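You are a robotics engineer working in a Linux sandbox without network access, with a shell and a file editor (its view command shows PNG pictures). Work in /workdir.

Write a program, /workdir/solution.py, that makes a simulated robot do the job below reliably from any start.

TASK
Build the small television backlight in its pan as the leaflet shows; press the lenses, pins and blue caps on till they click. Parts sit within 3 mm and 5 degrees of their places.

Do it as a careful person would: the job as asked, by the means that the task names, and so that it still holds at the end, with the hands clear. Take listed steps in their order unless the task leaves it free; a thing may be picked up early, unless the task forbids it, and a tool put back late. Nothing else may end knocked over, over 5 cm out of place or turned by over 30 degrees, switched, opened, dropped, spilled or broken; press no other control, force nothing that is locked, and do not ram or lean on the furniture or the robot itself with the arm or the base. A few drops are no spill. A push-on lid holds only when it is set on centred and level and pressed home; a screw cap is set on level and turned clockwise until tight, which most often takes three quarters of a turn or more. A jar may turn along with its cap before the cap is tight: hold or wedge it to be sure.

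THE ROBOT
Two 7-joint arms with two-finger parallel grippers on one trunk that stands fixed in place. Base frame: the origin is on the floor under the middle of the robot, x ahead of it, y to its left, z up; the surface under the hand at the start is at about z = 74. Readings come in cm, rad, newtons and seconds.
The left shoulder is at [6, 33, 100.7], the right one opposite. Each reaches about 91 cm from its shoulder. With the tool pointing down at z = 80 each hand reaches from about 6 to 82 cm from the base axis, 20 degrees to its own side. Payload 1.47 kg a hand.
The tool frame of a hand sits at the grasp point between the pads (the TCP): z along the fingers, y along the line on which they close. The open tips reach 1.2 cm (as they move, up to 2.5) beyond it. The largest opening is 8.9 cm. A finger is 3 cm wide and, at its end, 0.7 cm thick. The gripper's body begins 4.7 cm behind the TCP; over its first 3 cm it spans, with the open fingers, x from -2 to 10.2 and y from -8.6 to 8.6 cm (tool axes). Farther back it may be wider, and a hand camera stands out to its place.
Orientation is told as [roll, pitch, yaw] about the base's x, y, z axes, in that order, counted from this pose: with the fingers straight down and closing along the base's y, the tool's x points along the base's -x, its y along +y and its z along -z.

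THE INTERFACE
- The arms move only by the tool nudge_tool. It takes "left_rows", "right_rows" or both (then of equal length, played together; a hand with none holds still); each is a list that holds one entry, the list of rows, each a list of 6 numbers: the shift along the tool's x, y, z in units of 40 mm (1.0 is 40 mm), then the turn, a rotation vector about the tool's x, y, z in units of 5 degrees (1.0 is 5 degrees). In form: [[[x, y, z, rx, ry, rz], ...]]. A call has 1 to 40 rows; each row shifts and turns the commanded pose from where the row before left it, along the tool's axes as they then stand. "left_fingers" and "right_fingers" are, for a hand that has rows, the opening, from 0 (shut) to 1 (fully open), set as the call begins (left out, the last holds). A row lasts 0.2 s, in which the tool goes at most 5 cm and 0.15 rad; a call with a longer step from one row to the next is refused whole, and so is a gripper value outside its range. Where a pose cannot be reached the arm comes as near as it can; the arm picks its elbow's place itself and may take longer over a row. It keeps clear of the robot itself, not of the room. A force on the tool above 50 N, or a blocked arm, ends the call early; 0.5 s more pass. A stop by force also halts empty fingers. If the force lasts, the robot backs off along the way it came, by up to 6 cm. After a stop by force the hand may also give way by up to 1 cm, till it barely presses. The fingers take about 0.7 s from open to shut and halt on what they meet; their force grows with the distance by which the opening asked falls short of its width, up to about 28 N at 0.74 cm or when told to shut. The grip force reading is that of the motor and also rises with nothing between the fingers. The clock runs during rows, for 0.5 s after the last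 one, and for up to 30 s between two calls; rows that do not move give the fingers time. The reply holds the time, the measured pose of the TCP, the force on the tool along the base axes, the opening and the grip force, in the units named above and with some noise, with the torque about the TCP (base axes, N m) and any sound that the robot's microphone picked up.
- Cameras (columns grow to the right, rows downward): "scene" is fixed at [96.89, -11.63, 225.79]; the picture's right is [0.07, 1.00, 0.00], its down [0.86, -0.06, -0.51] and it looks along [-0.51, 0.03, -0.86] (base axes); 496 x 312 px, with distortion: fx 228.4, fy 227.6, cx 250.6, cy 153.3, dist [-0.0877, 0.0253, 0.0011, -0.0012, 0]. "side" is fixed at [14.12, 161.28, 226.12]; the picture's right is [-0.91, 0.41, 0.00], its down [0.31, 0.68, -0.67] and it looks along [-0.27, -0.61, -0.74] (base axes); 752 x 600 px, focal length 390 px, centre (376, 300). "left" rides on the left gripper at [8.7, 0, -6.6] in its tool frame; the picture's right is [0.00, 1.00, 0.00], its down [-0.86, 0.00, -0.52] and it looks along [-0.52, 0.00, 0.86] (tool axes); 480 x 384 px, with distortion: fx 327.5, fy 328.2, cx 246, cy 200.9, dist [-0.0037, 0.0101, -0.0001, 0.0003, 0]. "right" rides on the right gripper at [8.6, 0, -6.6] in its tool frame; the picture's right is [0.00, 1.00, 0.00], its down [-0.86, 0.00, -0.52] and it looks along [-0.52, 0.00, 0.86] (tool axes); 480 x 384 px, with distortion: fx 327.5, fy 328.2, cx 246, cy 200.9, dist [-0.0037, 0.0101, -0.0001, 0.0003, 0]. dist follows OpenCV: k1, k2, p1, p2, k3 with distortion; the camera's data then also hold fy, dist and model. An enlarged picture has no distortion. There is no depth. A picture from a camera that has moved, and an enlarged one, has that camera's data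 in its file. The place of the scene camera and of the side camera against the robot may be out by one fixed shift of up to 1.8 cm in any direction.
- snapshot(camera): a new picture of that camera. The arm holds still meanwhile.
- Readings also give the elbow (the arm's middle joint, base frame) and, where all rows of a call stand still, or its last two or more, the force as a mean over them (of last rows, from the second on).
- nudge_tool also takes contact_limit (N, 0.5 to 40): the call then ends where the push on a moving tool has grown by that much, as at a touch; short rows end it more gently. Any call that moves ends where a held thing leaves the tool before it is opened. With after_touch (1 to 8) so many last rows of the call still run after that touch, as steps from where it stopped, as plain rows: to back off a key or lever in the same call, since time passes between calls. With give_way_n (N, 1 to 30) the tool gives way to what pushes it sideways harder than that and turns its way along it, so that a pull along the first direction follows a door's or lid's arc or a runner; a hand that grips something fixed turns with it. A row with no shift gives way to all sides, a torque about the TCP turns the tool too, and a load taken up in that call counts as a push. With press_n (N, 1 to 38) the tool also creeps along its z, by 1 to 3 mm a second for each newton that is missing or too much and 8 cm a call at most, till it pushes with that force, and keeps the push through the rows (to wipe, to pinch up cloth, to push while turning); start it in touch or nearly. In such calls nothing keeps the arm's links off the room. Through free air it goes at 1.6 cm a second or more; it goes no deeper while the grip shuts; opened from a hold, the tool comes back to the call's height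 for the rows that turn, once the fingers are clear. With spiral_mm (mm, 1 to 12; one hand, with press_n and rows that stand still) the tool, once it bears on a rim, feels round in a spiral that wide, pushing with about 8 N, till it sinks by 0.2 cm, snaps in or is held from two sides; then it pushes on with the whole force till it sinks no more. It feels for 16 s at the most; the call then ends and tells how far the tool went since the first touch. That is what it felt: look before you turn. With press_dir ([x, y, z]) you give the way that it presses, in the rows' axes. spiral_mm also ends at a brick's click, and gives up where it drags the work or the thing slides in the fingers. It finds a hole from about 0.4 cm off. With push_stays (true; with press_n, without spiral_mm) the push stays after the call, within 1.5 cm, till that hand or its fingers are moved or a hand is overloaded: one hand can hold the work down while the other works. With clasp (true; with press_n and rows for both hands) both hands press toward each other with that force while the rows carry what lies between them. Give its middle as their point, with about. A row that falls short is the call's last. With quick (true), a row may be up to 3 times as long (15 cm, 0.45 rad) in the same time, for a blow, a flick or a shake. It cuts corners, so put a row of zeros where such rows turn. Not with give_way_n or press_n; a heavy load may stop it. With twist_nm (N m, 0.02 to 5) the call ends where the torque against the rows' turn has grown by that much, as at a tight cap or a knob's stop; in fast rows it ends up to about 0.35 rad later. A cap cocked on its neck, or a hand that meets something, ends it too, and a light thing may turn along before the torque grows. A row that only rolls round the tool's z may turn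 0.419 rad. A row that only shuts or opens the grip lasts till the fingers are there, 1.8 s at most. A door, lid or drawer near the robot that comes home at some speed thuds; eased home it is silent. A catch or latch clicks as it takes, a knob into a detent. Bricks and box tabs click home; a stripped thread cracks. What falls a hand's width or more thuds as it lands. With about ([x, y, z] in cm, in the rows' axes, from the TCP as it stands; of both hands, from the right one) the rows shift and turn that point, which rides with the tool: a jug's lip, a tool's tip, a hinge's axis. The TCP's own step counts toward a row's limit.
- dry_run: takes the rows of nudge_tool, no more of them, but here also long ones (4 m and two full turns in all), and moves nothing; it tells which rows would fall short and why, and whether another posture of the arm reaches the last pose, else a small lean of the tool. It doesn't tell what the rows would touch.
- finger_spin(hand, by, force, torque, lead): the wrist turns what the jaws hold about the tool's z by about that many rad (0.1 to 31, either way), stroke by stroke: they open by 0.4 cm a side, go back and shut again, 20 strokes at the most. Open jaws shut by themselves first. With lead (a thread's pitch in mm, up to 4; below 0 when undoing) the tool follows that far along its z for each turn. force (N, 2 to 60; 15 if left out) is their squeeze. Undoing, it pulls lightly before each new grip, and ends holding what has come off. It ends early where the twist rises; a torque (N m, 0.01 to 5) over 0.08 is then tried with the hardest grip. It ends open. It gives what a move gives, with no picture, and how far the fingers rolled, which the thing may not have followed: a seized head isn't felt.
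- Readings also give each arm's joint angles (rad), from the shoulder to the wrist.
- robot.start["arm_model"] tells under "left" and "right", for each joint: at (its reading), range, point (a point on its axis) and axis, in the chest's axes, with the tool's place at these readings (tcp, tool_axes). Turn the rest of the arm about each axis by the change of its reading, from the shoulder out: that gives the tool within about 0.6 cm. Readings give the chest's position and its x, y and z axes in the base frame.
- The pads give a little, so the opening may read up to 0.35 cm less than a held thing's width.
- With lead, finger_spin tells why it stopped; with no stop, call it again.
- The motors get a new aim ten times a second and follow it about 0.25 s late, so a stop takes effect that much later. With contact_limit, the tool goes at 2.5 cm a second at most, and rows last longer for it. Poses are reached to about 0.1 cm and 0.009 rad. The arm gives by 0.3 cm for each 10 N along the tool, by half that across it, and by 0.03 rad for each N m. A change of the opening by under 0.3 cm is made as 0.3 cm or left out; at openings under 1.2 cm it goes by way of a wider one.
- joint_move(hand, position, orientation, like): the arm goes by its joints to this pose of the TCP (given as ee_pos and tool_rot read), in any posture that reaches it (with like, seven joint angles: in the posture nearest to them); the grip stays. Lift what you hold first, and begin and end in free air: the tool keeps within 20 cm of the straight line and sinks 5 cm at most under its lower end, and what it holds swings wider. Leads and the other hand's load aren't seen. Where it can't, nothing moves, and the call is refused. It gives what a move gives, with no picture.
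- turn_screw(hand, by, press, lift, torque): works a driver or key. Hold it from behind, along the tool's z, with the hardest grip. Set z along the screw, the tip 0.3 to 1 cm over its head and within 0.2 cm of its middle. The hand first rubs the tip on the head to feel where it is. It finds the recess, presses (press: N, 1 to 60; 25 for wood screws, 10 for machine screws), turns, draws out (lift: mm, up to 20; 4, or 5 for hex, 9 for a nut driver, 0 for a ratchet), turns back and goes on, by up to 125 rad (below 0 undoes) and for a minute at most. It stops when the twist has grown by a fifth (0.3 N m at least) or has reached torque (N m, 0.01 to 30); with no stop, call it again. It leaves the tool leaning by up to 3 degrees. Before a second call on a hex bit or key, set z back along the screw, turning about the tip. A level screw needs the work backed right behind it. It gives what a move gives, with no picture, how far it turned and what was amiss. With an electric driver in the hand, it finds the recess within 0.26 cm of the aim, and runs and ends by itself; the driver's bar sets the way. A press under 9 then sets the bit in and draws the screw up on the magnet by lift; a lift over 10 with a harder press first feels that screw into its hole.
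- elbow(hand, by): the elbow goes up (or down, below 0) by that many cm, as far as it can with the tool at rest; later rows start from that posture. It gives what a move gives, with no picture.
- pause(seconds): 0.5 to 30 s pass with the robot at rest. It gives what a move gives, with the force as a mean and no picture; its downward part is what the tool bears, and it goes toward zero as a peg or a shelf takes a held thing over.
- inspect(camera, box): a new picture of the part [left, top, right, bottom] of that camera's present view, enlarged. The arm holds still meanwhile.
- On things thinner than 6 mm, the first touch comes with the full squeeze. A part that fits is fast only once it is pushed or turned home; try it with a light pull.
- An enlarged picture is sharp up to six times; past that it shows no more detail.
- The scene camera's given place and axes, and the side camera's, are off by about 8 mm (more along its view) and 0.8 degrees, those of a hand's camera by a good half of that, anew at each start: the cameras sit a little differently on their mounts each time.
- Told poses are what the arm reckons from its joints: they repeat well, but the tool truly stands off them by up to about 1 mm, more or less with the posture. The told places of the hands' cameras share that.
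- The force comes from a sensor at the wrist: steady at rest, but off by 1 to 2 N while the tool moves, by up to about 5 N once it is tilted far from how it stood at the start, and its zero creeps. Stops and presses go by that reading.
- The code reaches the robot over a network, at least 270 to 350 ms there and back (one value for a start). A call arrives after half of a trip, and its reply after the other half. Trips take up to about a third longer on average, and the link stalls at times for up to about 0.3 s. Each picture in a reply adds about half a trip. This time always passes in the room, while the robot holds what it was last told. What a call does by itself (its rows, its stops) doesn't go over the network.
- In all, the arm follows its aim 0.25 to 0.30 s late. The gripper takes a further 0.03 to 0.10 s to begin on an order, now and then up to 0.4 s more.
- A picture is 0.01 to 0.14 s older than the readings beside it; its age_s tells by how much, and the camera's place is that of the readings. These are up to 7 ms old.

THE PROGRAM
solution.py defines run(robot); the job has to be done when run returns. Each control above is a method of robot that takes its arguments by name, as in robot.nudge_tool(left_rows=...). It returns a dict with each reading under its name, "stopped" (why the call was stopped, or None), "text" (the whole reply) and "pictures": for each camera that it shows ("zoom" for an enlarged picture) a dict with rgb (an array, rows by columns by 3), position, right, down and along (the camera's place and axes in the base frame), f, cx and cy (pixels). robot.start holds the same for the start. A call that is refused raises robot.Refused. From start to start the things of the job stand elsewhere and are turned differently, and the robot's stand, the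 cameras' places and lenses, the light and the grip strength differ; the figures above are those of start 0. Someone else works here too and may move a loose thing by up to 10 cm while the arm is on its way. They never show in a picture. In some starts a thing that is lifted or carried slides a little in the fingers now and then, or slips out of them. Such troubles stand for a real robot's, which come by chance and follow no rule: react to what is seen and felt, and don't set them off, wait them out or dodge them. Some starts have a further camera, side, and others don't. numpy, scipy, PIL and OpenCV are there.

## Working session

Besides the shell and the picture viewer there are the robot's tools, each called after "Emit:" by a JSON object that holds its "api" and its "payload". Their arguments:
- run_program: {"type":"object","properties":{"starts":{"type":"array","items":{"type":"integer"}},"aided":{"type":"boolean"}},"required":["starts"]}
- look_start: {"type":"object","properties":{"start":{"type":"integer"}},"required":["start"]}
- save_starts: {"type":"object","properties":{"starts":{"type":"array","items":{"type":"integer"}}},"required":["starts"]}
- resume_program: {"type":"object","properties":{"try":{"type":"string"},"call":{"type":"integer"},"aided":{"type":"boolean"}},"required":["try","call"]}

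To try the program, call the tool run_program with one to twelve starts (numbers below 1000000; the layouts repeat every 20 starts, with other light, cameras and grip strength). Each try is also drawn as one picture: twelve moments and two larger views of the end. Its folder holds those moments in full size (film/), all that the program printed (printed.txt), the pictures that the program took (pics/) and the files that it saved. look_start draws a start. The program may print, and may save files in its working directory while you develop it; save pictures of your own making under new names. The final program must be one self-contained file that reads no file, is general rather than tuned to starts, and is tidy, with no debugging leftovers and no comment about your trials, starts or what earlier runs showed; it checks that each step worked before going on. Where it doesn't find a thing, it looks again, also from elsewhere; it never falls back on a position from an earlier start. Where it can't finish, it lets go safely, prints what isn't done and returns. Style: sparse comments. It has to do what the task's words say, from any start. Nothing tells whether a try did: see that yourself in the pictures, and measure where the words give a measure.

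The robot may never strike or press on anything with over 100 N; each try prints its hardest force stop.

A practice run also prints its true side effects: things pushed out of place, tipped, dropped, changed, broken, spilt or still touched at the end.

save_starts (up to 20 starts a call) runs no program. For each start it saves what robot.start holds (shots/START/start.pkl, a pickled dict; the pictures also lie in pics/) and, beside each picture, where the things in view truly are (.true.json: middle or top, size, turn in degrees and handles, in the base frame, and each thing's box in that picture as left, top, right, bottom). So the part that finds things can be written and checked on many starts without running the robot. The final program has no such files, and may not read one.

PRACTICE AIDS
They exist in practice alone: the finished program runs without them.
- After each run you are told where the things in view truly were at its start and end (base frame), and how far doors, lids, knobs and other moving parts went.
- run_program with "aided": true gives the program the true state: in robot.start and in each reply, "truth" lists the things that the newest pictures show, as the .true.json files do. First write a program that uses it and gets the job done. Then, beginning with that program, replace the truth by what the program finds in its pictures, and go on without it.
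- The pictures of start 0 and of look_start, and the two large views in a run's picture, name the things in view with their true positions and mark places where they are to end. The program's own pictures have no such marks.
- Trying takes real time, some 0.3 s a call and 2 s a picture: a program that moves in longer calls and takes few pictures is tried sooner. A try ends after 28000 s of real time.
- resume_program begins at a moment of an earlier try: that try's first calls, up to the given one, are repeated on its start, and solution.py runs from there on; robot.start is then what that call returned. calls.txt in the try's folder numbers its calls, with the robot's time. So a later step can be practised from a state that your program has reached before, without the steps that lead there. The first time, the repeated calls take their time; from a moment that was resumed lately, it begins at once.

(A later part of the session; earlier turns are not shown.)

```bash
cd /workdir && cat src/34_grasps.py
```

```text
class Grasp:
    """A way to hold a thing: the tool's pose in the thing's axes, the opening on it and the opening before.

    The fingers may stop short by give; those of a thin grasp bear on the ground as they close."""

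    def __init__(self, cost, pose, width, spare=0.7, give=0.0, use="fit", thin=False):
        self.cost, self.pose, self.width, self.wide = cost, pose, width, width + spare
        self.give, self.use, self.thin = give, use, thin


def pinch(rot, grip, avoid, edge=0, margin=0.1):
    """The pose of the fingertips whose pads best cover grip and keep off avoid; edge moves them to one side."""
    middle = grip.mean(0)
    grip, avoid = (grip - middle) @ rot, (avoid - middle) @ rot
    x = np.arange(-3.0, 3.0, 0.04)[:, None]
    tip = np.where(np.abs(avoid[:, 0] - x) < 1.5 + margin, avoid[:, 2] - margin, 9.0).min(1)
    tip = np.minimum(tip, grip[:, 2].max() + 0.7)
    depth = np.minimum(1.5 - np.abs(grip[:, 0] - x), tip[:, None] - grip[:, 2])
    cover = np.clip(depth, -0.05, 0.4).mean(1)
    k = np.argmax(cover - (0.5 if edge else 0.002) * np.abs(x[:, 0] - edge))
    return Pose(middle + rot @ vec(x[k, 0], 0, tip[k]), rot), cover[k]


def behind_tips(pose, width):
    return pose.shifted(-tip_at(width) * pose.axis)


def by_corner(point, rot, tilt, width):
    """The tool pose that has the lowest corner of the fingertips at the point."""
    return Pose(point - rot @ vec(-1.5 * np.sign(tilt), 0, tip_at(width)), rot)


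def strip_grasps():
    """Askew, the fingers only hold a strip that has air under it. One that lies on its face is turned end over end."""
    slants = [(skew, 0) for skew in (0, -13, 13, -26, 26)] + [(0, roll) for roll in (-9, 9, -18, 18, -28, 28)]
    for end, tilt, (skew, roll), u in itertools.product((0, 180), (29, 22, 15, 37, 45, 54, -15, -28), slants, np.arange(-4.2, 4.9, 1.0)):
        depth = 0.55 if skew else 0.2 + 0.9 * np.tan(np.radians(abs(roll)))
        pose = lying(0, 0, 0, end) @ Pose(rot=rot_x(roll)) @ by_corner(vec(u, 0, -depth), aim(skew, tilt), tilt, 1.8)
        cost = abs(tilt - 29) / 14 + abs(skew) / 6 + abs(roll) / 20 + ((u + 2.2) / 2.0) ** 2 * (1 if u < -2 else 0.5)
        extra = 1.8 / np.cos(np.radians(skew)) - 1.8 + 1.5 * np.sin(np.radians(abs(skew)))
        for spare in (0.9, 0.45):
            how = dict(width=1.8, spare=extra + spare, give=0.1 if skew else 0.33, thin=not skew)
            yield Grasp(cost + 0.6 / spare, pose, use="shift" if roll else "fit", **how)
            if tilt < -20 and 3 < u < 4 and not skew and abs(roll) < 10:
                yield Grasp(abs(roll) / 5 + 0.6 / spare, OVERTURN @ pose, use="turn", **how)
            yield Grasp(cost + 0.6 / spare, OVERTURN @ pose, use="shift", **how)


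def frame_grasps():
    """The best ones have a corner hole right under the camera."""
    places = [(u, -6.6, 0) for u in (0, -2.5, 2.5, -4.5, 4.5, -7, 7)] + [(10.6, v, 90) for v in (0, -2.5, 2.5)]
    for half, (u, v, way), end, tilt, roll in itertools.product((0, 180), places, (0, 180), (0, 12, 25, 38), (0, -12, 12)):
        pose = by_corner(vec(u, v, 0.2), aim(way + end, tilt, roll), tilt, 1.6)
        pose = pose.shifted(-1.3 * np.sign(tilt) * flat(pose.R[:, 0]))
        ahead = (6.6 if way else 10.6) - (v if way else u) * (-1 if end else 1)
        cost = tilt / 25 + abs(roll) / 3 + way / 30 + min(abs(ahead - 6.1) / 1.5, 3)
        yield Grasp(cost, lying(0, 0, 0, half) @ pose, 1.6, 1.2, 0.1)


def diffuser_grasps():
    tab = np.array([(u, 0, 0.1) for u in np.arange(11.7, 13.3, 0.2)])
    avoid = np.array([(11.5, 0, z) for z in np.arange(-2, 0.3, 0.1)] + [(u, 0, -1.2) for u in np.arange(8, 18, 0.1)])
    for half, end, tilt, roll in itertools.product((0, 180), (0, 180), (0, 15, 30, 42), (0, -10, 10, -20, 20)):
        pose = pinch(aim(end, tilt, roll), tab, avoid)[0]
        yield Grasp(tilt / 25 + abs(roll) / 3 + end / 360, lying(0, 0, 0, half) @ behind_tips(pose, 2.4), 2.4, 1.2)
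    for half, end, tilt, skew in itertools.product((0, 180), (0, 180), (30, 45), (-30, -15, 15, 30)):
        pose = by_corner(vec(12.6, 0, -0.5), aim(end + skew, tilt), tilt, 2.4)
        yield Grasp(abs(skew) / 5, lying(0, 0, 0, half) @ pose, 2.4, 1.6, use="shift")
    for half in (0, 180):
        yield Grasp(8, lying(0, 0, 0, half) @ by_corner(vec(11.6, 0, -0.2), aim(0, 8), 8, 2.4), 2.4, 1.2, 0.33, thin=True)


def reflector_grasps():
    places = [(u, -5.85, 0) for u in (0, -2, 2, -4, 4, -6, 6)] + [(9.85, v, 90) for v in (0, -2, 2)]
    for half, (u, v, way), end, tilt in itertools.product((0, 180), places, (0, 180), (0, 15, 30, 42)):
        wall = Pose((u, v, 1.78), rot_z(way) @ rot_x(26))
        pose = wall @ by_corner(vec(0, 0, -0.7 - tilt / 60), aim(end, tilt), tilt, 0.5)
        yield Grasp(tilt / 12 + (np.hypot(u, v) - 5.85) / 3, lying(0, 0, 0, half) @ pose, 0.1, 1.3)


# For each round kind: the stretches (from, to, radius) by which it can be gripped, the best first, and the
# height that the pads must stay above when it goes in.
WAISTS = {LENS: ([(0.05, 0.58, 0.88)], 0.02), CAP: ([(0.15, 1.05, 0.65)], 0.15),
          PIN: ([(0.4, 1.05, 0.42), (0.02, 0.11, 0.7), (-0.35, -0.1, 0.2)], 0.13)}
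# The leans at which it rests, each with the leans from which it settles there.
RESTS = {LENS: [(0, 0, 45), (90, 80, 97), (180, 140, 180)], CAP: [(0, 0, 33), (90, 60, 122), (180, 147, 180)],
         PIN: [(38.5, 32, 46), (106, 62, 150), (180, 151, 180)]}
# The tilt at which the tool sets down a part that it turns.
STROKES = {LENS: 75, CAP: 66, PIN: 66, STRIP: 84}


def ground_line(kind, rot, down):
    """Points along the plane on which the turned part would stand if this way were down."""
    reach = np.max(kind.solid[::7] @ rot.T @ down)
    return reach * down + np.outer(np.arange(-5, 5, 0.05), np.cross(EY, down))


@functools.lru_cache(None)
def round_pinch(kind, lean, tilt, skew, waist, use, edge):
    """For a part that leans toward the camera's side: a tool pose in its axes, the opening, the cover and the give."""
    low, high, radius = WAISTS[kind][0][waist]
    if abs(skew) == 90:
        low = high = radius = kind.middle[2]
    rot, tool = rot_z(skew) @ rot_y(lean), aim(0, tilt)
    avoid = [ground_line(kind, rot, -UP)]
    if kind is PIN:
        points = kind.solid[np.hypot(kind.solid[:, 0], kind.solid[:, 1]) > radius + 0.1] @ rot.T
        avoid.append(points[np.abs(points[:, 1]) > radius - 0.05])
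    if use == "fit":
        avoid.append(rot @ (WAISTS[kind][1] * UP) + np.outer(np.arange(-5, 5, 0.05), rot[:, 0]))
    elif use == "turn":
        avoid.append(ground_line(kind, rot, rot_y(STROKES[kind] - tilt) @ -UP))
    grip = np.outer(np.linspace(low, high, 7), rot[:, 2])
    pose, cover = pinch(tool, grip, np.vstack(avoid), edge)
    risen = pose.inv()(grip - np.arange(0.0, 0.65, 0.05)[:, None, None] * UP)
    held = np.any((np.abs(risen[..., 0]) < 1.42) & (risen[..., 2] < -0.08), axis=1)
    give = min(0.05 * np.argmin(np.r_[held[1:], False]), 0.25 if kind is PIN else 0.6)
    return Pose(rot=rot.T) @ behind_tips(pose, 2 * radius), 2 * radius, cover, give


def round_use(kind, lean, tilt):
    """What a square grip is good for, and its cost; the part leans toward the camera's side."""
    if -8 <= tilt + lean <= 50:
        best = 15 if kind is LENS else 25
        return "fit", abs(tilt - best) / 40 + abs(tilt + lean - best) / 25
    if any(lean - (STROKES[kind] - tilt) <= high and rest < lean - 25 for rest, _, high in RESTS[kind]):
        return "turn", abs(tilt) / 25
    return "shift", abs(tilt - 25) / 25


def round_grasps(kind, lean):
    """The grasps of a part at the origin that leans toward x."""
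    level = lean % 180 == 0
    turns = [(az, 1) for az in range(0, 360, 10)] if level else [(0, 1), (0, -1)]
    skews = (0,) if level else (0, -15, 15, -30, 30) + (-90, 90) * (kind is not PIN and 70 < lean < 110)
    for (az, side), tilt, skew, waist in itertools.product(turns, (25, 15, 32, 39, 46, 54, 7, 0, -8, -18, -30), skews,
                                                           range(len(WAISTS[kind][0]))):
        stance = Pose(rot=rot_z(az) @ rot_y(lean) @ rot_z(90 - 90 * side))
        use, cost = round_use(kind, side * lean, tilt)
        if use == "fit" and (waist or skew) or use == "turn" and (abs(skew) > 20 or waist and lean < 150):
            use, cost = "shift", abs(tilt - 25) / 25
        slant = abs(wrap(skew, 90))
        for edge in (0, -1.1, 1.1):
            tool, width, cover, give = round_pinch(kind, side * lean, tilt, skew, waist, use, edge)
            ways = [(1.0, 0), (0.5, 0)] + [(1.0, -14), (1.0, 14)] * (use == "shift" and not edge)
            for spare, roll in ways if cover > 0.06 else ():
                rolled = tool @ Pose((0, 0, 2.5), rot_x(roll)) @ Pose((0, 0, -2.5))
                yield Grasp(cost + 6 * (0.4 - cover) + slant / 8 + abs(roll) / 5 + waist + 0.7 / spare + abs(edge),
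                            stance @ rolled, width, spare + slant / 25, give, use)


@functools.lru_cache(40)
def all_grasps(kind, lean):
    """The grasps of a kind, and their poses stacked."""
    fixed = {STRIP: strip_grasps, FRAME: frame_grasps, DIFFUSER: diffuser_grasps, REFLECTOR: reflector_grasps}
    grasps = list(round_grasps(kind, lean) if kind.round else fixed[kind]())
    return grasps, *stack([g.pose for g in grasps])


def footing(thing, pan):
    """The axes in which the thing's grasps are told, and the lean of a round one."""
    if not thing.kind.round:
        return thing.pose, 0
    lean = round(angle(thing.pose.axis, UP))
    if min(lean, 180 - lean) < 12:
        return lying(*thing.pose.p, pan.yaw), 180 * (lean > 90)
    return lying(*thing.pose.p, heading(thing.pose.axis)), lean


def stack(poses):
    return np.array([p.p for p in poses]), np.array([p.R for p in poses])


# For each kind: its seats in the pan, how far above its seat it first meets anything, how far above it may
# be let go, and how far the fingers open to let go.
SEATS = {STRIP: ([lying(u, 0, BED, 90) for u in BEDS], 0.6, 0.15, 0.8),
         LENS: ([lying(u, v, BED + 0.16) for u, v in LEDS], 0.2, 0.1, 0.8),
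         REFLECTOR: ([lying(0, 0, BED + 0.16)], 1.9, 1.8, 0.9),
         PIN: ([lying(u, v, SOCKET + 0.01) for u, v in SOCKETS], 0.55, 0.1, 0.8),
         DIFFUSER: ([lying(0, 0, RIM)], POST_TOP - RIM, 0.1, 0.8),
         FRAME: ([lying(0, 0, RIM + 0.2)], POST_TOP - RIM - 0.2, 0.2, 0.8),
         CAP: ([lying(u, v, RIM + 1.1) for u, v in POSTS], POST_TOP - RIM - 1.1, 0.1, 0.8)}


def plan_seat(arm, heights, pan, kind, hold, width, seats):
    """The easiest (cost, seat, turn about it) for a part that sits at hold in the tool's axes, or None."""
    turns = range(0, 360, 12) if kind.round else (0, 180)
    options = [(seat, yaw) for seat in seats for yaw in turns]
    back = hold.inv()
    p, rot = stack([pan @ seat @ lying(0, 0, 0, yaw) for seat, yaw in options])
    p, rot = p + rot @ back.p, rot @ back.R
    costs = arm.strain(p, rot) + np.where((rot[:, 2, 2] < -0.55) & (rot[:, 2, 0] > -0.5), 0, np.inf)
    if kind is LENS:
        costs += 1.5 * (np.abs(rot[:, :, 1] @ pan.R[:, 0]) > 0.88)
    for k in np.argsort(costs)[:40]:
        if np.isfinite(costs[k]):
            gap = arm.clearance(heights, Pose(p[k], rot[k]), width, width + SEATS[kind][3])
            if gap > -SEATS[kind][2] - 0.07 * (kind is STRIP):
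                return costs[k] - 2 * min(gap, 0), *options[k]
    return None


def lookout(arm, heights, target):
    """The tool pose over the load's seat from which the camera sees past the load."""
    kind = arm.load.kind
    tool = target.shifted((SEATS[kind][1] + 2.2) * UP) @ arm.hold.inv()
    ahead, aside = unit(flat(tool.R[:, 0])), unit(flat(tool.R[:, 1]))
    if kind is STRIP:
        crossed = [lying(*target.p, spin) @ Pose(-target.p) @ tool for spin in (-40, 40, -25, 25)]
        swings = vec(*[abs(wrap(attitude(pose.R)[0] - attitude(arm.goal.R)[0])) for pose in crossed])
        tool = crossed[np.argmin(arm.strain(*stack(crossed)) + swings / 60 + vec(0, 0, 1, 1))]
        return tool.shifted(np.clip(0.8 - arm.clearance(heights, tool, arm.width, arm.width), 0, 3) * UP)
    if kind is FRAME:
        return tool.shifted(2.0 * aside * np.sign(aside @ (arm.shoulder - tool.p)))
    return tool.shifted((8.0 if kind is DIFFUSER and arm.hold.p[0] > 3 else -2.0) * ahead)


def open_views(arm, heights, thing, poses):
    """Those of the tool poses from which a round part is in plain sight, made up to two views by other ones."""
    middle = thing.middle
    points = middle + ring(0, 0, 0.2, 0.6)[:, :3]
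    eye = lambda pose: pose(arm.eye.p)
    sight = lambda pose: heights.in_sight(points, eye(pose))
    poses = [pose for pose in poses if sight(pose) > 0.7]
    spare = [arm.facing(middle, arm.bearing(middle) + az, tilt, 17) for az in (0, -35, 35, -70, 70) for tilt in (31, 18, 44, 5, 55)]
    while len(poses) + len(thing.views) < 2:
        eyes = [eye(pose) for pose in poses] + [view.pose.p for view in thing.views]
        novelty = lambda pose: min([25.0] + [angle(eye(pose) - middle, other - middle) for other in eyes])
        costs = arm.strain(*stack(spare)) + [-10 * sight(p) - novelty(p) / 6 + angle(eye(p) - middle, UP) / 40 for p in spare]
        poses.insert(0, spare[np.argmin(costs)])
    return poses


def ways_out(heights, thing):
    """How much of a strip is under other things (all, if one lies on it) and the shifts that free it, the shortest first."""
    under = thing.pose(slab(5.1, 0.9, 0.0)[::11])
    over = heights.at(under) - under[:, 2]
    covered = over > 0.65
    if np.mean(covered & (over < 1.35)) > 0.004:
        return 1.0, []
    own, ways = Heights(np.zeros_like(heights.z), [thing]) if covered.any() else None, []
    for way in range(0, 360, 15) if covered.any() else ():
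        shifts = np.outer(np.arange(0.3, 7.0, 0.3), rot_z(thing.pose.yaw + way) @ EX)
        trail = under + shifts[:, None]
        rise = heights.at(trail) - under[:, 2]
        blocked = np.maximum.accumulate(np.mean((rise > 0.3) & (own.close[cells(trail)] == 0), axis=1) > 0.004)
        free = np.flatnonzero(~blocked[2:] & np.all(rise[:-2] < 0.65, axis=1))
        ways += list(shifts[free[:1] + 2])
    return covered.mean(), sorted(ways, key=norm)


def plan_pick(arms, heights, thing, pan, seats, present=None):
    """The easiest (cost, arm, grasp) for the thing, or None; present is an (arm, tool pose) to keep near to.

    Without seats the thing is only to be moved."""
    kind, (axes, lean) = thing.kind, footing(thing, pan)
    covered, ways = ways_out(heights, thing) if kind is STRIP else (0.0, [])
    if covered > (0.45 if ways else 0.03):
        return None
    grasps, p, rot = all_grasps(kind, lean)
    p, rot = axes(p), axes.R @ rot
    patience = 0.6 ** len(thing.missed)
    detour = {"fit": 0.0, "turn": 8.0 * patience, "shift": 16.0 * patience} if seats else {"fit": 0.0, "turn": 0.0, "shift": 2.0}
    own = np.array([g.cost + detour[g.use] + 8 * g.thin * abs(r[2, 1]) for g, r in zip(grasps, rot)])
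    own[(rot[:, 2, 2] > -0.55) | (rot[:, 2, 0] < -0.6)] = np.inf
    unlike = lambda tool: np.linalg.norm(p - tool.p, axis=1) + 3 * np.linalg.norm(rot - tool.R, axis=(1, 2))
    for tool in thing.missed:
        own += 5 * np.exp(-unlike(tool) / 2.5)
    best, onward = None, {}
    for arm in arms:
        costs = own + arm.strain(p, rot)
        if present:
            costs += 0.3 * np.minimum(unlike(present[1]), 4) if arm is present[0] else 1.5
        for k in np.argsort(costs)[:4000]:
            if costs[k] >= (best[0] if best else np.inf):
                break
            grasp, tool = copy.copy(grasps[k]), Pose(p[k], rot[k])
            gap = arm.clearance(heights, tool, grasp.width, grasp.wide)
            if gap < -grasp.give:
                continue
            grasp.pose = thing.pose.inv() @ tool
            cost = costs[k] - 6 * min(gap, 0) - 40 * min(gap + 0.22, 0)
            if grasp.use == "fit" and seats:
                key = (arm.side, *np.round(rot[k, 2], 2)) if kind.round else (arm.side, *np.round(grasp.pose.p, 2))
                if key not in onward:
                    onward[key] = plan_seat(arm, heights, pan, kind, grasp.pose.inv(), grasp.width, seats)
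                cost += onward[key][0] if onward[key] else detour["shift"]
            if not best or cost < best[0]:
                best = cost, arm, grasp
    return best


def fallen(kind, pose):
    """How a part that is let go at this pose comes to lie: a strip that stands on its end or edge topples."""
    for rest, low, high in RESTS.get(kind, ()):
        if low <= angle(pose.axis, UP) <= high:
            return resting(kind, rot_z(heading(pose.axis)) @ rot_y(rest), pose(kind.middle), pose(kind.outside)[:, 2].min())
    for k, half in enumerate((5.1, 0.9) if kind is STRIP else ()):
        if abs(pose.R[2, k]) > 0.7:
            up = pose.R[:, k] * np.sign(pose.R[2, k])
            return lying(*(pose.p - half * up + half * unit(flat(up))), heading(up) - 90 * k)
    return pose


def stood_up(pose, tool):
    """The pose of a slanting strip once the fingers have raised it on its edge."""
    across = tool.R[:, 1] * np.sign(tool.R[:, 1] @ pose.axis)
    along = unit(pose.R[:, 0] - across * (across @ pose.R[:, 0]))
    low = pose(STRIP.hull)[:, 2].min() + 5.1 * abs(along[2])
    middle = pose.p - across * (across @ (pose.p - tool.p))
    return Pose((*middle[:2], low + 0.9), np.c_[along, np.cross(across, along), across])


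def rest_stances(arm):
    """The (cost, tilt, roll) with which the tool can set its load down."""
    kind, hold = arm.load.kind, arm.hold
    ways = [] if kind.round else [rot_x(lean) @ hold.R.T for lean in (0, 180, 57, -57)]
    _, tilt, roll = attitude(next((rot for rot in ways if rot[2, 2] < -0.45), arm.origin.R))
    if arm.grasp.use != "turn":
        return [(0.0, tilt, roll)]
    if kind is STRIP:
        return [(0.0, STROKES[kind], 0), (20.0, tilt, roll)]
    lean = lambda t: angle(aim(0, t) @ hold.axis, UP)
    return [(0.1 * abs(lean(t) - rest) + 0.15 * max(t - 70, 0), t, 0) for t in range(30, 77, 2) for rest, low, high in RESTS[kind]
            if low <= lean(t) <= high and rest < lean(tilt) - 25] + [(20.0, tilt, roll)]


def rest_poses(arm, helper, bench, heights, spared):
    """Many (cost, tool pose) at which to set the load down, away from the spared things and handy for the helper."""
    kind, hold, fingers = arm.load.kind, arm.hold, hand_points(*[round(arm.width, 1)] * 2)[0]
    small = kind.round or kind is STRIP
    taken = (heights.z > bench.table + 0.01) | swell((Heights(bench.level, spared).z > bench.table).astype(np.uint8), 2.5 if small else 0.5)
    top = bench.top if small else swell(bench.top, 2.0)
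    room = cv2.distanceTransform(top & (1 - taken), cv2.DIST_L2, 5) * CELL
    spots = grid(1.5, 0.0).reshape(-1, 3)
    spots = spots[(room[cells(spots)] > 2.0) & (np.linalg.norm(spots - flat(helper.shoulder), axis=1) < 76)]
    away = np.degrees(np.arctan2(*(spots - helper.shoulder)[:, 1::-1].T))
    far = np.linalg.norm(spots - flat(helper.shoulder), axis=1)
    handy = 0.3 * np.maximum(np.abs(far - 56) - 7, 0) + 0.02 * np.linalg.norm(spots - flat(arm.goal.p), axis=1)
    handy += sum(6 * np.exp(-np.linalg.norm(spots - flat(stop), axis=1) / 3) for stop in arm.load.stops)
    p, rot, costs = [], [], []
    for (cost, tilt, roll), az in itertools.product(rest_stances(arm), range(0, 360, 15)):
        r = aim(az, tilt, roll)
        held = Pose(rot=r) @ hold
        part = fallen(kind, held)
        middle = flat(part(kind.middle))
        least = room[cells(spots[:, None] + part(kind.solid[::len(kind.solid) // (40 if kind.round else 300) + 1]) - middle)].min(1)
        own = cost + handy + np.where(least > 0.4, 0.8 * np.maximum(3.5 - least, 0) ** 2, np.inf)
        if kind.round and 20 < angle(part.axis, UP) < 160:
            own += 0.06 * np.maximum(np.abs(wrap(heading(part.axis) - away)) - 80, 0)
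        elif kind is STRIP and part.axis[2] < 0:
            own += 0.1 * np.maximum(45 - np.abs(wrap(part.yaw - away, 180)), 0)
        low = min(held(kind.outside)[:, 2].min(), np.min(fingers @ r[2]) + 0.5)
        p.append(spots - middle + (bench.table - low) * UP)
        rot.append(np.broadcast_to(r, (len(spots), 3, 3)))
        costs.append(own)
    p, rot, costs = np.vstack(p), np.vstack(rot), np.concatenate(costs)
    costs += arm.strain(p, rot)
    return ((costs[k], Pose(p[k], rot[k])) for k in np.argsort(costs)[:6000])


def plan_rest(arms, arm, bench, seats, spared):
    """The tool pose at which to set the load down so that it is the easiest to take again."""
    kind, heights, pan = arm.load.kind, bench.heights(arm.load), bench.pan.pose
    helper = min(arms, key=lambda a: norm(pan.p - a.shoulder))
    best, tried = (np.inf, arm.origin), []
    for cost, tool in rest_poses(arm, helper, bench, heights, spared):
        if cost + 3 >= best[0] or len(tried) == 6:
            break
        there = Thing(kind, fallen(kind, tool @ arm.hold))
        novel = all(norm(there.middle - p) > 4 for p in tried)
        if novel and arm.clearance(heights, tool, arm.width, arm.width + 1.2) > (-0.35 if kind.round else -1.0):
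            tried.append(there.middle)
            plan = plan_pick(arms, heights, there, pan, seats)
            cost += plan[0] if plan else 60
            best = (cost, tool) if cost < best[0] else best
    return best[1]


def sweep(middle, shift, spin):
    """The steps of a shift along the bench with a spin about the middle."""
    count = max(2, int(norm(shift) / 0.4 + abs(spin) / 4))
    return [lying(*(middle + t * shift), t * spin) @ Pose(-middle) for t in np.arange(1, count + 1) / count]


def strip_touches(arms, thing, spin):
    """The (arm, tool pose, opening) with which the fingertips may bear on a strip."""
    pose, width = thing.pose, 7.6 if spin else 0.0
    points = [pose((u, 0, 0.16 * (pose.axis[2] > 0))) for u in ((0,) if spin else (0, -1.2, 1.2, -4, 4))]
    turns = (-90, 90) if spin else (0, -20, 20, -40, 40, -60, 60, -80, 80, -100, 100)
    for point, tilt, turned, arm in itertools.product(points, (20, 12, 32, -12, 39, 46, 5, 55, 64), turns, arms):
        yield arm, by_corner(point, aim(turned + (pose.yaw if spin else arm.bearing(pose.p)), tilt), tilt, width), width


def wedges(arms, heights, thing):
    """The (arm, tool pose, opening) with which the slanted ends of the shut fingers hook a round part, the surest first."""
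    points, found = thing.pose(thing.kind.underside), []
    slants = itertools.product((0, 10, 20, 32, 45, 58, -10, -20, -30), (0, -10, 10, -20, 20, -32, 32))
    for (tilt, roll), turned, arm in itertools.product(list(slants)[1:], range(-120, 121, 15), arms):
        rot = aim(arm.bearing(thing.middle) + turned, tilt, roll)
        touch, slope = points[np.argmin(points @ rot[:, 2])], angle(rot[:, 2], -UP)
        for depth in (0.45, 0.22, 0.1):
            tool = Pose(touch - rot @ vec(np.sign(tilt) * (depth - 1.5), np.sign(roll) * (0.76 - depth), tip_at(0)), rot)
            strain = arm.strain(*stack([tool]))[0]
            if strain > 2.5:
                break
            if arm.clearance(heights, tool, 0.0, 0.0) > 0.05:
                found.append((strain + 0.5 / depth + 30 / min(slope, 30), arm, tool))
                break
    return [(arm, tool, 0.0) for _, arm, tool in sorted(found, key=lambda f: f[0])]


def plan_slide(touches, heights, steps):
    """The first of the touches with which the hand can follow the steps, or None."""
    for arm, tool, width in touches:
        way = [tool] + [step @ tool for step in steps[::-3]]
        if arm.strain(*stack(way)).max() < 2.5 and all(arm.clearance(heights, p, width, width) > 0.05 for p in way):
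            return arm, tool, width
    return None


def hindrance(arms, heights, thing):
    """How far out and how hemmed in a thing lies."""
    middle = thing.middle
    about = thing.pose(slab(6.0, 3.0, 0.0)[::37]) if thing.kind is STRIP else middle + disc(2.6, 0.0)[::13]
    far = min(norm(flat(middle - arm.shoulder)) for arm in arms)
    return 0.8 * max(far - 64, 0) + 25 * np.mean(np.clip(heights.at(about) - middle[2], 0, 1))


def plan_drag(arms, heights, thing, bench, seats):
    """The drag (cost, steps, arm, tool pose, opening) to where the thing is the easiest to take, or None."""
    kind, pose, pan, top = thing.kind, thing.pose, bench.pan.pose, bench.top
    if kind is not STRIP and not kind.round:
        return None
    ways = list(pan.yaw + np.arange(0, 360, 15 if kind.round else 90)) + list(pose.yaw + np.arange(0, 360, 30)) * (kind is STRIP)
    if kind is STRIP:
        under = pose(slab(4.9, 0.7, 0.0 if pose.axis[2] > 0 else 0.3)[::23])
        moves = [(d, 0) for d in (0.7, 1.3, 2.5, 4, 7, 11, 16)] + [(d, spin) for d in (2, 4, 7) for spin in (-25, 25, -40, 40, -60, 60)]
    else:
        under, moves = pose(kind.middle + 0.8 * (kind.underside - kind.middle)), [(0.7, 0), (1.3, 0), (2.4, 0), (4, 0), (7, 0)]
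    efforts = sorted((0.4 * distance + 4 / distance + abs(spin) / 12, distance, spin) for distance, spin in moves)
    best, hooks = None, wedges(arms, heights, thing) if kind.round else None
    for (effort, distance, spin), way in itertools.product(efforts, ways):
        if best and effort + 2 > best[0] or distance * abs(np.sin(np.radians(way - pose.yaw))) > 7.1:
            continue
        ahead = rot_z(way) @ EX
        steps = sweep(thing.middle, ahead * distance, spin)
        touches = [h for h in hooks if angle(flat(h[1].axis), ahead) < 24] if kind.round else strip_touches(arms, thing, spin)
        trail = np.array([step(under) for step in steps])
        ground = heights.at(trail)
        ceiling = np.minimum(np.minimum.accumulate(ground), under[:, 2] + 0.1) + 0.12
        base, there = ground[-1].max(), steps[-1] @ pose
        if touches and np.all(ground[1:] < ceiling[1:]) and top[cells(trail)].all() and np.mean(ground[-1] > base - 0.15) > 0.8:
            level = lying(*there.p[:2], base, there.yaw) @ (Pose() if there.axis[2] > 0 else Pose(0.14 * UP) @ OVERTURN)
            there = Thing(kind, resting(kind, there.R, there(kind.middle), base) if kind.round else level)
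            plan = plan_pick(arms, heights, there, pan, seats)
            pry = not plan and plan_pry(arms, heights, there, pan)
            cost = effort + (plan[0] if plan else 25 if pry else 40 + hindrance(arms, heights, there))
            cost += sum(10 * np.exp(-norm(flat(there.middle - p)) / 2) for p in thing.stops)
            slide = (not best or cost < best[0]) and plan_slide(touches, heights, steps)
            best = (cost, steps, *slide) if slide else best
    return best


def plan_pry(arms, heights, thing, pan):
    """For a strip that lies along a bed: how one pad jams it against the far wall and swings its near end out.

    Returns the (arm, tool pose, opening, way to that wall, the swing's steps), or None."""
    inside, width, best = pan.inv() @ thing.pose, 5.6, (np.inf, None)
    if thing.kind is not STRIP or np.any(np.abs(inside.p) > (10, 1.3, 1.0)) or abs(wrap(inside.yaw - 90, 180)) > 8:
        return None
    heights = copy.copy(heights)
    heights.close = heights.z
    for spin, end in itertools.product((26, 19, 13), (-1, 1)):
        ahead = thing.pose.R[:, 0] * end
        way = unit(flat(ahead)) * max(0.9 - inside.p[1] * np.sign(ahead @ pan.R[:, 1]), 0.05)
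        there = thing.pose.shifted(way)
        steps = sweep(there.p + 5.1 * ahead, 0.03 * spin * unit(way), spin * np.sign(np.cross(ahead, there.p - pan.p)[2]))
        for side, tilt, offset, arm in itertools.product((-1, 1), (22, 15, 29, -15, -22), np.arange(-0.75, 0.8, 0.15), arms):
            cost = (26 - spin) / 4 + abs(tilt - 22) / 20 + abs(offset) + 0.3 * norm(way)
            rot = rot_z(heading(ahead) - 90 * side) @ rot_x(3.5 * side) @ aim(0, tilt)
            corner = flat(there(vec(-5.24 * end, offset, 0))) + (pan.p[2] + FLOOR) * UP
            tool = by_corner(corner - rot[:, 1] * side * width / 2, rot, tilt, width)
            poses = [tool] + [step @ tool.shifted(1.4 * UP) for step in steps[::-2]]
            cost += arm.strain(*stack(poses)).max() if cost < best[0] else 0
            if cost < best[0] and all(arm.clearance(heights, pose, width, width) > -0.07 for pose in poses):
                best = cost, (arm, tool, width, way, steps)
    return best[1]
```

```bash
cd /workdir && cat src/28_bench.py src/24_parts.py dev/p_dev.py
```

```text
COUNTS = {PAN: 1, BOARD: 1, REST: 1, DIFFUSER: 1, FRAME: 1, REFLECTOR: 1, STRIP: 3, LENS: 6, PIN: 2, CAP: 4}


def distance(pose, point):
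    return 0.0 if point is None else norm(flat(pose.p - point))


class Bench:
    """What is known of the work top and of the things on it."""

    def __init__(self, table):
        self.table = table
        self.things, self.doubtful, self.last_seen = [], [], {}
        self.bare, self.covered = np.zeros((2,) + grid(CELL, 0).shape[:2], np.uint8)
        self.level = np.full(self.bare.shape, table, np.float32)
        self.ground = self.level

    def all(self, kind):
        return [t for t in self.things if t.kind is kind]

    def loose(self, kind):
        return [t for t in self.all(kind) if t.seat is None]

    def missing(self, kind):
        return COUNTS[kind] - len(self.all(kind))

    @property
    def pan(self):
        return self.all(PAN)[0]

    def move_pan(self, pose):
        self.pan.pose = pose
        for thing in self.things:
            if thing.seat is not None:
                thing.pose = pose @ thing.seat

    def heights(self, *without):
        return Heights(self.ground, [t for t in self.things if t not in without])

    @property
    def known(self):
        return self.bare | swell(self.covered, 1.2)

    @property
    def top(self):
        """Where there is bench to bear a thing."""
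        return self.bare | (1 - swell(1 - swell(self.bare | self.covered, 1.0), 1.0)) & self.known

    def chart(self, views):
        """Takes whatever is neither bare bench nor a known thing, and lies behind the front edge, as an obstacle."""
        self.bare |= bare_bench(views, self.table)
        self.covered |= Heights(self.level, self.things).z > self.table
        known = self.known
        strange = (1 - known) & np.maximum.accumulate(known, axis=0)
        strange = swell(1 - swell(1 - strange, 1.3), 1.3)
        depth = cv2.distanceTransform(strange, cv2.DIST_L2, 3) * CELL
        self.ground = self.level + strange * np.minimum(1.5 + 2.5 * depth, 12.0)

    def add(self, kind, poses):
        for pose in sorted(poses, key=lambda p: -p.score):
            thing = Thing(kind, pose)
            others = [t.middle for t in self.things if t.kind is kind or t.kind.round and kind.round]
            if kind is STRIP:
                others += [t.pose((u, 0, 0)) for t in self.all(kind) if t.seat is not None
                           and abs(wrap(t.pose.yaw - pose.yaw, 180)) < 10 for u in np.arange(-6.0, 6.1)]
            if self.missing(kind) > 0 and all(norm(flat(thing.middle - p)) > 0.9 for p in others):
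                self.things.append(thing)
                if kind is DIFFUSER and pose.p[2] > self.table + 1 and not self.all(BLOCK):
                    self.things.append(Thing(BLOCK, pose))

    def pinning(self, thing):
        """The loose frame, if it lies on the strip or against it."""
        frames = self.loose(FRAME) if thing.kind is STRIP else []
        return next((t for t in frames if Heights(self.level, [t]).gap(thing.pose(STRIP.solid)) < -0.4), None)

    def forget(self, thing):
        """Gives up a thing that isn't at its place; what shows there counts for less from now on."""
        self.things.remove(thing)
        self.last_seen[thing.kind] = thing.middle if thing.measured or thing.lost_at is None else thing.lost_at
        if not thing.measured:
            self.doubtful.append((thing.kind, thing.middle))

    def failures(self, kind, point, within=1.5):
        return sum(k is kind and norm(flat(point - p)) < within for k, p in self.doubtful)

    def find(self, views, kind, thorough=False, about=None, floor=0.5):
        """Adds the things of a kind that the views show; thorough also looks on and under other things."""
        if self.missing(kind) <= 0:
            return
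        if kind.round:
            if kind is LENS and self.all(BOARD):
                self.add(kind, find_on_stands(views, self.all(BOARD)[0].pose))
            found = self.find_round(views, kind, True, about) if self.missing(kind) > 0 else []
            if thorough and sum(pose.score > 0.68 for pose in found) < self.missing(kind):
                found += self.find_round(views, kind, False, about)
            self.add(kind, [pose for pose in found if pose.score + 0.005 * distance(pose, about) > floor])
        elif kind is STRIP:
            for search in (find_strips, find_overturned_strips, functools.partial(find_covered_strips, heights=self.heights())):
                if self.missing(kind) > 0:
                    self.add(kind, [pose for pose in search(views, self.table) if self.failures(kind, pose.p, 4.0) < 2])
        else:
            taken = [t.pose.p for t in self.things if COUNTS.get(t.kind) == 1 and not (thorough and t.kind is PAN)]
            self.add(kind, find_large(views, kind, self.table, [] if thorough else taken))

    def find_round(self, views, kind, shaded, about):
        heights = Heights(self.level, self.things)
        placed = [t.middle for t in self.things if t.kind.round and (t.kind is kind or t.kind is not LENS or t.seat is None)]
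        known, strange = self.known, self.ground > self.level

        def likely(guess):
            round_it = cells(guess(ring(0, 0, 0, 1.6)[:, :3]))
            return known[round_it].mean() > 0.4 and strange[round_it].mean() < 0.2 and all(norm(flat(guess.p - p)) > 0.9 for p in placed)

        guesses = filter(likely, round_guesses(views, kind, heights, self.table, shaded))
        found = list(filter(likely, faint_spots(views, heights, self.table))) if kind is not CAP and not shaded else []
        cleared = functools.lru_cache(None)(lambda view: heights.without_edges(view) if kind is LENS else view)
        for guess in sorted(guesses, key=lambda g: -g.score / (8 + distance(g, about)))[:12 if shaded else 20]:
            near = [guess.view] + [v for v in showing(views, kind, guess, 3) if v is not guess.view][:2]
            fits = [fit_round([cleared(view) for view in near], kind, p, p[2] - 0.6) for p in guess.places]
            for pose in fits:
                pose.score -= unlikely(heights, pose(kind.middle))
            found.append(max(fits, key=lambda pose: pose.score))
        for pose in found:
            pose.score -= 0.1 * self.failures(kind, pose(kind.middle)) + 0.005 * distance(pose, about)
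        return found
FLOOR, BED, SOCKET, RIM, POST_TOP = 0.3, 0.55, 0.8, 2.7, 4.7
BEDS = (-6.4, 0.0, 6.4)
LEDS = [(u, v) for u in BEDS for v in (-2.7, 2.7)]
PEGS = [(u, v) for u in BEDS for v in (-4.5, 4.5)]
SOCKETS = [(-3.2, 0.0), (3.2, 0.0)]
POSTS = [(u, v) for u in (-10.6, 10.6) for v in (-6.6, 6.6)]
STANDS = [(u, v) for u in (-10.0, -6.0, -2.0) for v in (-2.5, 2.5)]


def slab(a, b, z, x=0.0, y=0.0):
    """Points that cover a level oblong."""
    u, v = np.meshgrid(np.linspace(-a, a, int(a / 0.035) + 2), np.linspace(-b, b, int(b / 0.035) + 2))
    return np.c_[u.ravel() + x, v.ravel() + y, np.zeros(u.size) + z]


@functools.lru_cache(None)
def disc(r, z, x=0.0, y=0.0):
    points = slab(r, r, z)
    return points[np.hypot(points[:, 0], points[:, 1]) <= r] + (x, y, 0)


def border(a, b, width, z):
    points = slab(a, b, z)
    return points[(np.abs(points[:, 0]) >= a - width) | (np.abs(points[:, 1]) >= b - width)]


def spun(profile):
    heights = np.arange(profile[0][1], profile[-1][1] + 0.01, 0.06)
    radii = np.interp(heights, [z + 1e-4 * k for k, (_, z) in enumerate(profile)], [r for r, _ in profile])
    return np.vstack([disc(r + 0.02, z) for r, z in zip(radii, heights)])


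def walls(corners, low, high):
    """The outline that upright walls show; what they bound lies to the left of the way round the corners."""
    rows = []
    for a, b in zip(corners, corners[1:] + corners[:1]):
        out = unit(np.cross(vec(*b, 0) - vec(*a, 0), UP))
        rows += [line((*a, high), (*b, high), 0, -out), line((*a, low), (*b, low), 0, out)]
    return np.vstack(rows)


class Kind:
    """A kind of thing: its edges, points that cover it, and the height at which it is searched for."""

    def __init__(self, name, shape, solid, level=0.0, period=180):
        self.name, self.shape, self.solid, self.level, self.period = name, shape, np.vstack(solid), level, period
        self.hull = box_points(self.solid.min(0) * vec(1, 1, 0) + min(0, self.solid[:, 2].min()) * UP, self.solid.max(0), 99)
        self.middle = self.hull.mean(0)
        self.round = isinstance(shape, Revolved)
        rows = shape.rows[:, :3]
        rows = rows if self.round else np.vstack([rows, self.solid[::max(7, len(self.solid) // 300)]])
        self.underside = rows if self.round else rows * vec(1, 1, 0)
        self.outside = np.vstack([rows, self.underside])


def round_kind(name, profile, plain=False):
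    return Kind(name, Revolved(profile, plain), [spun(profile)], profile[-1][1] / 2)


def reflector_solid():
    points = slab(9.87, 5.87, 0)
    inside = np.minimum(9.87 - np.abs(points[:, 0]), 5.87 - np.abs(points[:, 1]))
    points[:, 2] = np.clip(2.0 - 2.05 * inside, 0.1, 1.78)
    return points


def diffuser_outline():
    half = [(-10.3, -7.12), (10.3, -7.12), (10.3, -6.3), (11.12, -6.3), (11.12, -1.22), (13.32, -1.22),
            (13.32, 1.22), (11.12, 1.22), (11.12, 6.3), (10.3, 6.3)]
    return half + [(-x, -y) for x, y in half]


RIM_EDGES = np.vstack([loop(oblong(11.27, 7.27), RIM - 0.01), loop(oblong(10.01, 6.01), RIM - 0.01, -1)])
BED_EDGES = np.vstack([loop(oblong(0.51, 5.0, u), BED - 0.01) for u in BEDS]
                      + [ring(u, v, SOCKET, 0.21, -1, 8) for u, v in SOCKETS])
PAN = Kind("pan", Shape(RIM_EDGES, BED_EDGES),
           [slab(10, 6, FLOOR), border(11.3, 7.3, 1.3, RIM)] + [slab(0.5, 5.0, BED, u) for u in BEDS]
           + [disc(0.6, SOCKET, *p) for p in SOCKETS] + [disc(0.18, 1.1, *p) for p in PEGS]
           + [disc(0.27, POST_TOP, *p) for p in POSTS], RIM)
STRIP = Kind("strip", Shape(loop(oblong(5.096, 0.896), 0.16, step=0.25),
                            *[ring(u, 0, 0.16, 0.23, -1, 8) for u in (-4.5, 4.5)],
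                            *[ring(u, 0, 0.17, 0.21, 0, 8) for u in (-1.2, 1.2)],
                            *[ring(u, 0, 0.2, 0.245, 0, 8) for u in (-2.7, 2.7)]),
             [slab(5.1, 0.9, 0.16), disc(0.25, 0.3, -2.7), disc(0.25, 0.3, 2.7)], 0.8)
REFLECTOR = Kind("reflector", Shape(loop(oblong(9.87, 5.87), 1.77),
                                    *[ring(u, v, 0.11, 1.01, 0, 20) for u, v in LEDS],
                                    *[ring(u, v, 0.11, 0.35, -1, 8) for u, v in PEGS],
                                    *[ring(u, v, 0.11, 0.31, -1, 8) for u, v in SOCKETS]),
                 [reflector_solid()], 1.77)
DIFFUSER = Kind("diffuser", Shape(loop(diffuser_outline(), 0.15, step=0.25)),
                [slab(11.1, 6.3, 0.2), slab(10.3, 7.1, 0.2), slab(13.3, 1.2, 0.2)], 2.15)
BLOCK = Kind("block under the diffuser", DIFFUSER.shape, [slab(9.5, 5.5, 0.0)])
FRAME = Kind("frame", Shape(walls(oblong(11.4, 7.4), 0.01, 0.88), walls(oblong(9.8, 5.8)[::-1], 0.01, 0.88),
                            *[ring(u, v, 0.88, 0.3, -1, 10) for u, v in POSTS]), [border(11.4, 7.4, 1.6, 0.9)], 0.87)
BOARD = Kind("peg board", Shape(loop(oblong(12.46, 4.97), 0.78), *[ring(2.0, v, 1.1, 0.65, -1, 12) for v in (-2.5, 2.5)],
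                                *[ring(u, v, 0.96, 0.2, -1, 5) for u in (6.0, 10.0) for v in (-2.5, 2.5)]),
             [slab(12.5, 5, 0.8)] + [disc(0.65, 1.4, *p) for p in STANDS + [(2.0, -2.5), (2.0, 2.5)]]
             + [disc(0.2, 1.5, u, v) for u in (6.0, 10.0) for v in (-2.5, 2.5)], 0.8, 360)
REST = Kind("strip rest", Shape(loop(oblong(7.96, 4.96), 0.72), *[loop(oblong(7.46, 0.36, 0, v), 1.52) for v in (-4.0, 4.0)]),
            [slab(8, 5, 0.8)] + [slab(7.5, 0.37, 1.6, 0, v) for v in (-4.0, 4.0)], 0.8)
CORNERS = [(u, v) for u in (-1, 1) for v in (-1, 1)]
CREASES = {PAN: [loop(oblong(10, 6), FLOOR), loop(oblong(11.27, 7.27), 0)]
           + [ring(u, v, z, 0.58) for u, v in SOCKETS for z in (FLOOR, SOCKET)]
           + [ring(u, v, z, 0.24, n=6) for u, v in POSTS for z in np.arange(RIM, POST_TOP + 0.1, 0.25)]
           + [line((10 * u, 6 * v, FLOOR), (10 * u, 6 * v, RIM)) for u, v in CORNERS],
           REFLECTOR: [loop(oblong(8.94, 4.94), 0.1), loop(oblong(9.05, 5.05), 0.0)]
           + [line((8.94 * u, 4.94 * v, 0.1), (9.87 * u, 5.87 * v, 1.78)) for u, v in CORNERS]}
LENS_PROFILE = [(0.88, 0.0), (0.88, 0.6), (0.72, 0.79)]
LENS = Kind("lens", Clear(LENS_PROFILE, [(0.88, 0.6, 0), (0.88, 0.0, 0), (0.38, 0.03, 1), (0.29, 0.23, 1)],
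                          [(0.88, 0.6, 0), (0.88, 0.0, 0), (0.48, 0.85, 1), (0.32, 0.1, 1)]), [spun(LENS_PROFILE)], 0.4)
CAP = round_kind("cap", [(0.65, 0.0), (0.65, 1.08), (0.54, 1.19)], plain=True)
PIN_PROFILE = [(0.096, -0.48), (0.2, -0.33), (0.2, 0.0), (0.7, 0.0), (0.7, 0.13), (0.42, 0.13), (0.42, 1.07),
               (0.39, 1.07), (0.07, 1.72)]
PIN, PIN_HEAD, PIN_FOOT = [round_kind("pin", part) for part in (PIN_PROFILE, PIN_PROFILE[3:], PIN_PROFILE[:5])]
STRIP_FRONT = Shape(STRIP.shape.rows * vec(1, 1, 1, 1, 1, 1, 0, 1, 1, 1))
STRIP_BACK = Shape(STRIP_FRONT.rows[:-32])
OVERTURN = Pose(0.16 * UP, rot_x(180))


def exposed(kind, rot):
    """What shows of a part: an upright pin hangs in a gap by its flange."""
    if kind is PIN and abs(rot[2, 2]) > 0.97:
        return PIN_HEAD if rot[2, 2] > 0 else PIN_FOOT
    return kind
import pickle, os, time, traceback
np.set_printoptions(precision=2, suppress=True, linewidth=200)
PATIENCE, MINUTES = 10, 70
KINDS = {k.name: k for k in list(COUNTS) + [BLOCK]}


class Proxy:
    def __init__(self, robot):
        self._r, self.n, self.start, self.Refused, self.k, self.cams = robot, 0, robot.start, robot.Refused, 0, []

    def __getattr__(self, name):
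        def call(**kw):
            self.n += 1
            self.t0 = self.__dict__.get("t0", time.time())
            if time.time() - self.t0 > 60 * MINUTES or self.n > self.__dict__.get("n0", 0) + 1700:
                raise SystemError("dev time cap")
            r = getattr(self._r, name)(**kw)
            if name in ("snapshot", "inspect"):
                self.k += 1
                self.truth = r.get("truth")
                print(f"         (pic {self.k} call {self.n})")
            else:
                more = [l for l in r["text"].splitlines() if not l.startswith(("left_", "right_", "chest ", "time:", "stops so far")) and "joints allow" not in l and "changed by as much" not in l and l.strip()]
                if more:
                    print(f"         ({name} {self.n}: {more})"[:400])
            return r
        return call


P2 = lambda p: None if p is None else (p.p, p.R)
Q2 = lambda t: None if t is None else Pose(*t)


def checkpoint(self):
    b = self.bench
    if any(a.load for a in self.arms):
        return
    state = dict(n=self.robot.n, things=[(t.kind.name, P2(t.pose), P2(t.seat), t.tries, [P2(m) for m in t.missed]) for t in b.things],
                 maps=(b.table, b.bare, b.covered, b.ground.astype(np.float16)), busy=self.busy and self.busy.side, start=self.start0,
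                 arms=[(P2(a.fix), P2(a.goal), P2(a.at), a.width, a.asked, a.joints) for a in self.arms])
    import gzip
    pickle.dump(state, gzip.open(f"state_{self.robot.n}.pkl", "wb", 1))
    self.idle = getattr(self, "idle", 0) + 1 if getattr(self, "done", -1) == sum(t.seat is not None for t in b.things) else 0
    self.done = sum(t.seat is not None for t in b.things)
    if self.idle >= PATIENCE:
        raise SystemError("dev abort")
    print(f"## checkpoint {self.robot.n} t {max(a.reply.get('time', 0) for a in self.arms):.0f} done {self.done}")


Job.checkpoint = checkpoint
_picture = Arm.picture


def picture(self, *a, **k):
    v = _picture(self, *a, **k)
    v.k = self.robot.k
    self.robot.cams.append((self.robot.k, self.side, P2(v.pose), P2(v.tool), v.f, v.c, v.dist, self.width))
    pickle.dump(self.robot.cams, open("cams.pkl", "wb"))
    return v


Arm.picture = picture
_remeasure, MEASURED, JOB = remeasure, [], []
NAMES = dict(lens="round lens", pin="support pin", cap="blue push cap", strip="strip")


def true_near(kind, p):
    truth = [t for t in JOB[0].robot.__dict__.get("truth") or [] if NAMES.get(kind.name, kind.name) in t["name"] and "centre" in t]
    t = min(truth, key=lambda t: norm(np.array(t["centre"]) - p), default=None)
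    return t and (t["centre"], t.get("tilt"), t.get("yaw"))


def remeasure(thing, heights, *more):
    found, t = _remeasure(thing, heights, *more), true_near(thing.kind, thing.middle)
    MEASURED.append((thing.kind.name, [v.k for v in thing.views], P2(thing.pose), P2(found), t,
                     [(o.kind.name, P2(o.pose)) for o in JOB[0].bench.things if o is not thing]))
    pickle.dump(MEASURED, open("measured.pkl", "wb"))
    if t and (found is None or norm(found(thing.kind.middle) - t[0]) > 0.25 or abs(angle(found.axis, UP) - t[1]) > 12):
        print("      TRUE", t)
    return found


_search = Crew.search


def search(self, kind):
    about = self.bench.last_seen.get(kind)
    ok = _search(self, kind)
    if ok and self.robot.__dict__.get("truth"):
        t = self.bench.all(kind)[-1]
        true = true_near(kind, t.middle)
        if not true or norm(t.middle - true[0]) > 0.7:
            print("      TRUE?", true, about is not None and true_near(kind, about))
    return ok


Crew.search = search
_play, DROPS = Arm.play, {}


def play(self, poses, width=None, rest=0, **options):
    poses = list(poses)
    rng = DROPS.setdefault("rng", np.random.default_rng(int(1e4 * abs(self.shoulder.sum() + self.mount.p.sum())) + self.robot.n))
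    if self.load and len(poses) > 5 and not options and DROPS.get(self.load.kind.name, 0) > 0 and rng.random() < DROPS.get("p", 0.4):
        DROPS[self.load.kind.name] -= 1
        _play(self, poses[:rng.integers(len(poses) // 2, len(poses) + 1)])
        print("   DEV DROP at", self.at(self.hold.p))
        _play(self, [], width=self.width + 1.2, rest=3)
        _play(self, [], width=0, rest=3)
        self.dropped = True
        return False
    return _play(self, poses, width, rest, **options)


Arm.play = play


def restore(robot, path):
    import gzip
    s = pickle.load(gzip.open(path, "rb"))
    robot.start, robot.n, robot.n0 = s["start"], s["n"], s["n"]
    job = Job(robot)
    b = job.bench
    b.table, b.bare, b.covered, ground = s["maps"]
    b.level[:] = b.table
    b.ground = np.where(ground > b.table + 0.2, ground, b.table).astype(np.float32)
    for name, pose, seat, tries, missed in s["things"]:
        t = Thing(KINDS[name], Q2(pose))
        t.seat, t.tries, t.missed = Q2(seat), tries, [Q2(m) for m in missed]
        b.things.append(t)
    for a, (fix, goal, at, a.width, a.asked, a.joints) in zip(job.arms, s["arms"]):
        a.fix, a.goal, a.at, a.calibrated = Q2(fix), Q2(goal), Q2(at), True
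        if a.side == s["busy"]:
            job.busy = a
    job.start0 = s["start"]
    return job


def run(robot):
    robot = Proxy(robot)
    if RESUME:
        job = restore(robot, RESUME)
        JOB.append(job)
    else:
        job = Job(robot)
        JOB.append(job)
        job.start0 = {k: v for k, v in robot.start.items() if k != "truth"}
        job.start0["pictures"] = {k: robot.start["pictures"][k] for k in ("left", "right")}
        job.survey()
        print([(t.kind.name, t.pose.p.round(1).tolist()) for t in job.bench.things if t.kind in (STRIP, PIN, CAP)], {k.name: job.bench.missing(k) for k in COUNTS if job.bench.missing(k)})
        job.checkpoint()
    try:
        for kind in STEPS:
            if kind.name in ONLY or not ONLY:
                if kind is DIFFUSER and job.free_seats(kind):
                    job.clear_rim()
                if not job.install(kind):
                    break
        job.finish()
    except SystemError as e:
        print(e)
    except Exception:
        print(traceback.format_exc())
    print("\n" * 3 + " " * 2600 + "END", {k.name: len(job.free_seats(k)) for k in STEPS if job.free_seats(k)})


def true_strip(self):
    if not PEEK:
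        return
    self.robot.snapshot(camera=self.busy.side)
    pan = self.bench.pan.pose
    print("      PEEK", self.busy.force, [(t["name"][:12], t["centre"], t.get("tilt"), t.get("yaw")) for t in self.robot.truth or [] if "centre" in t and norm(vec(*t["centre"]) - pan.p) < 11 and ("light strip" in t["name"] or "pan" in t["name"])])


Job.true_strip, PEEK = true_strip, False
```

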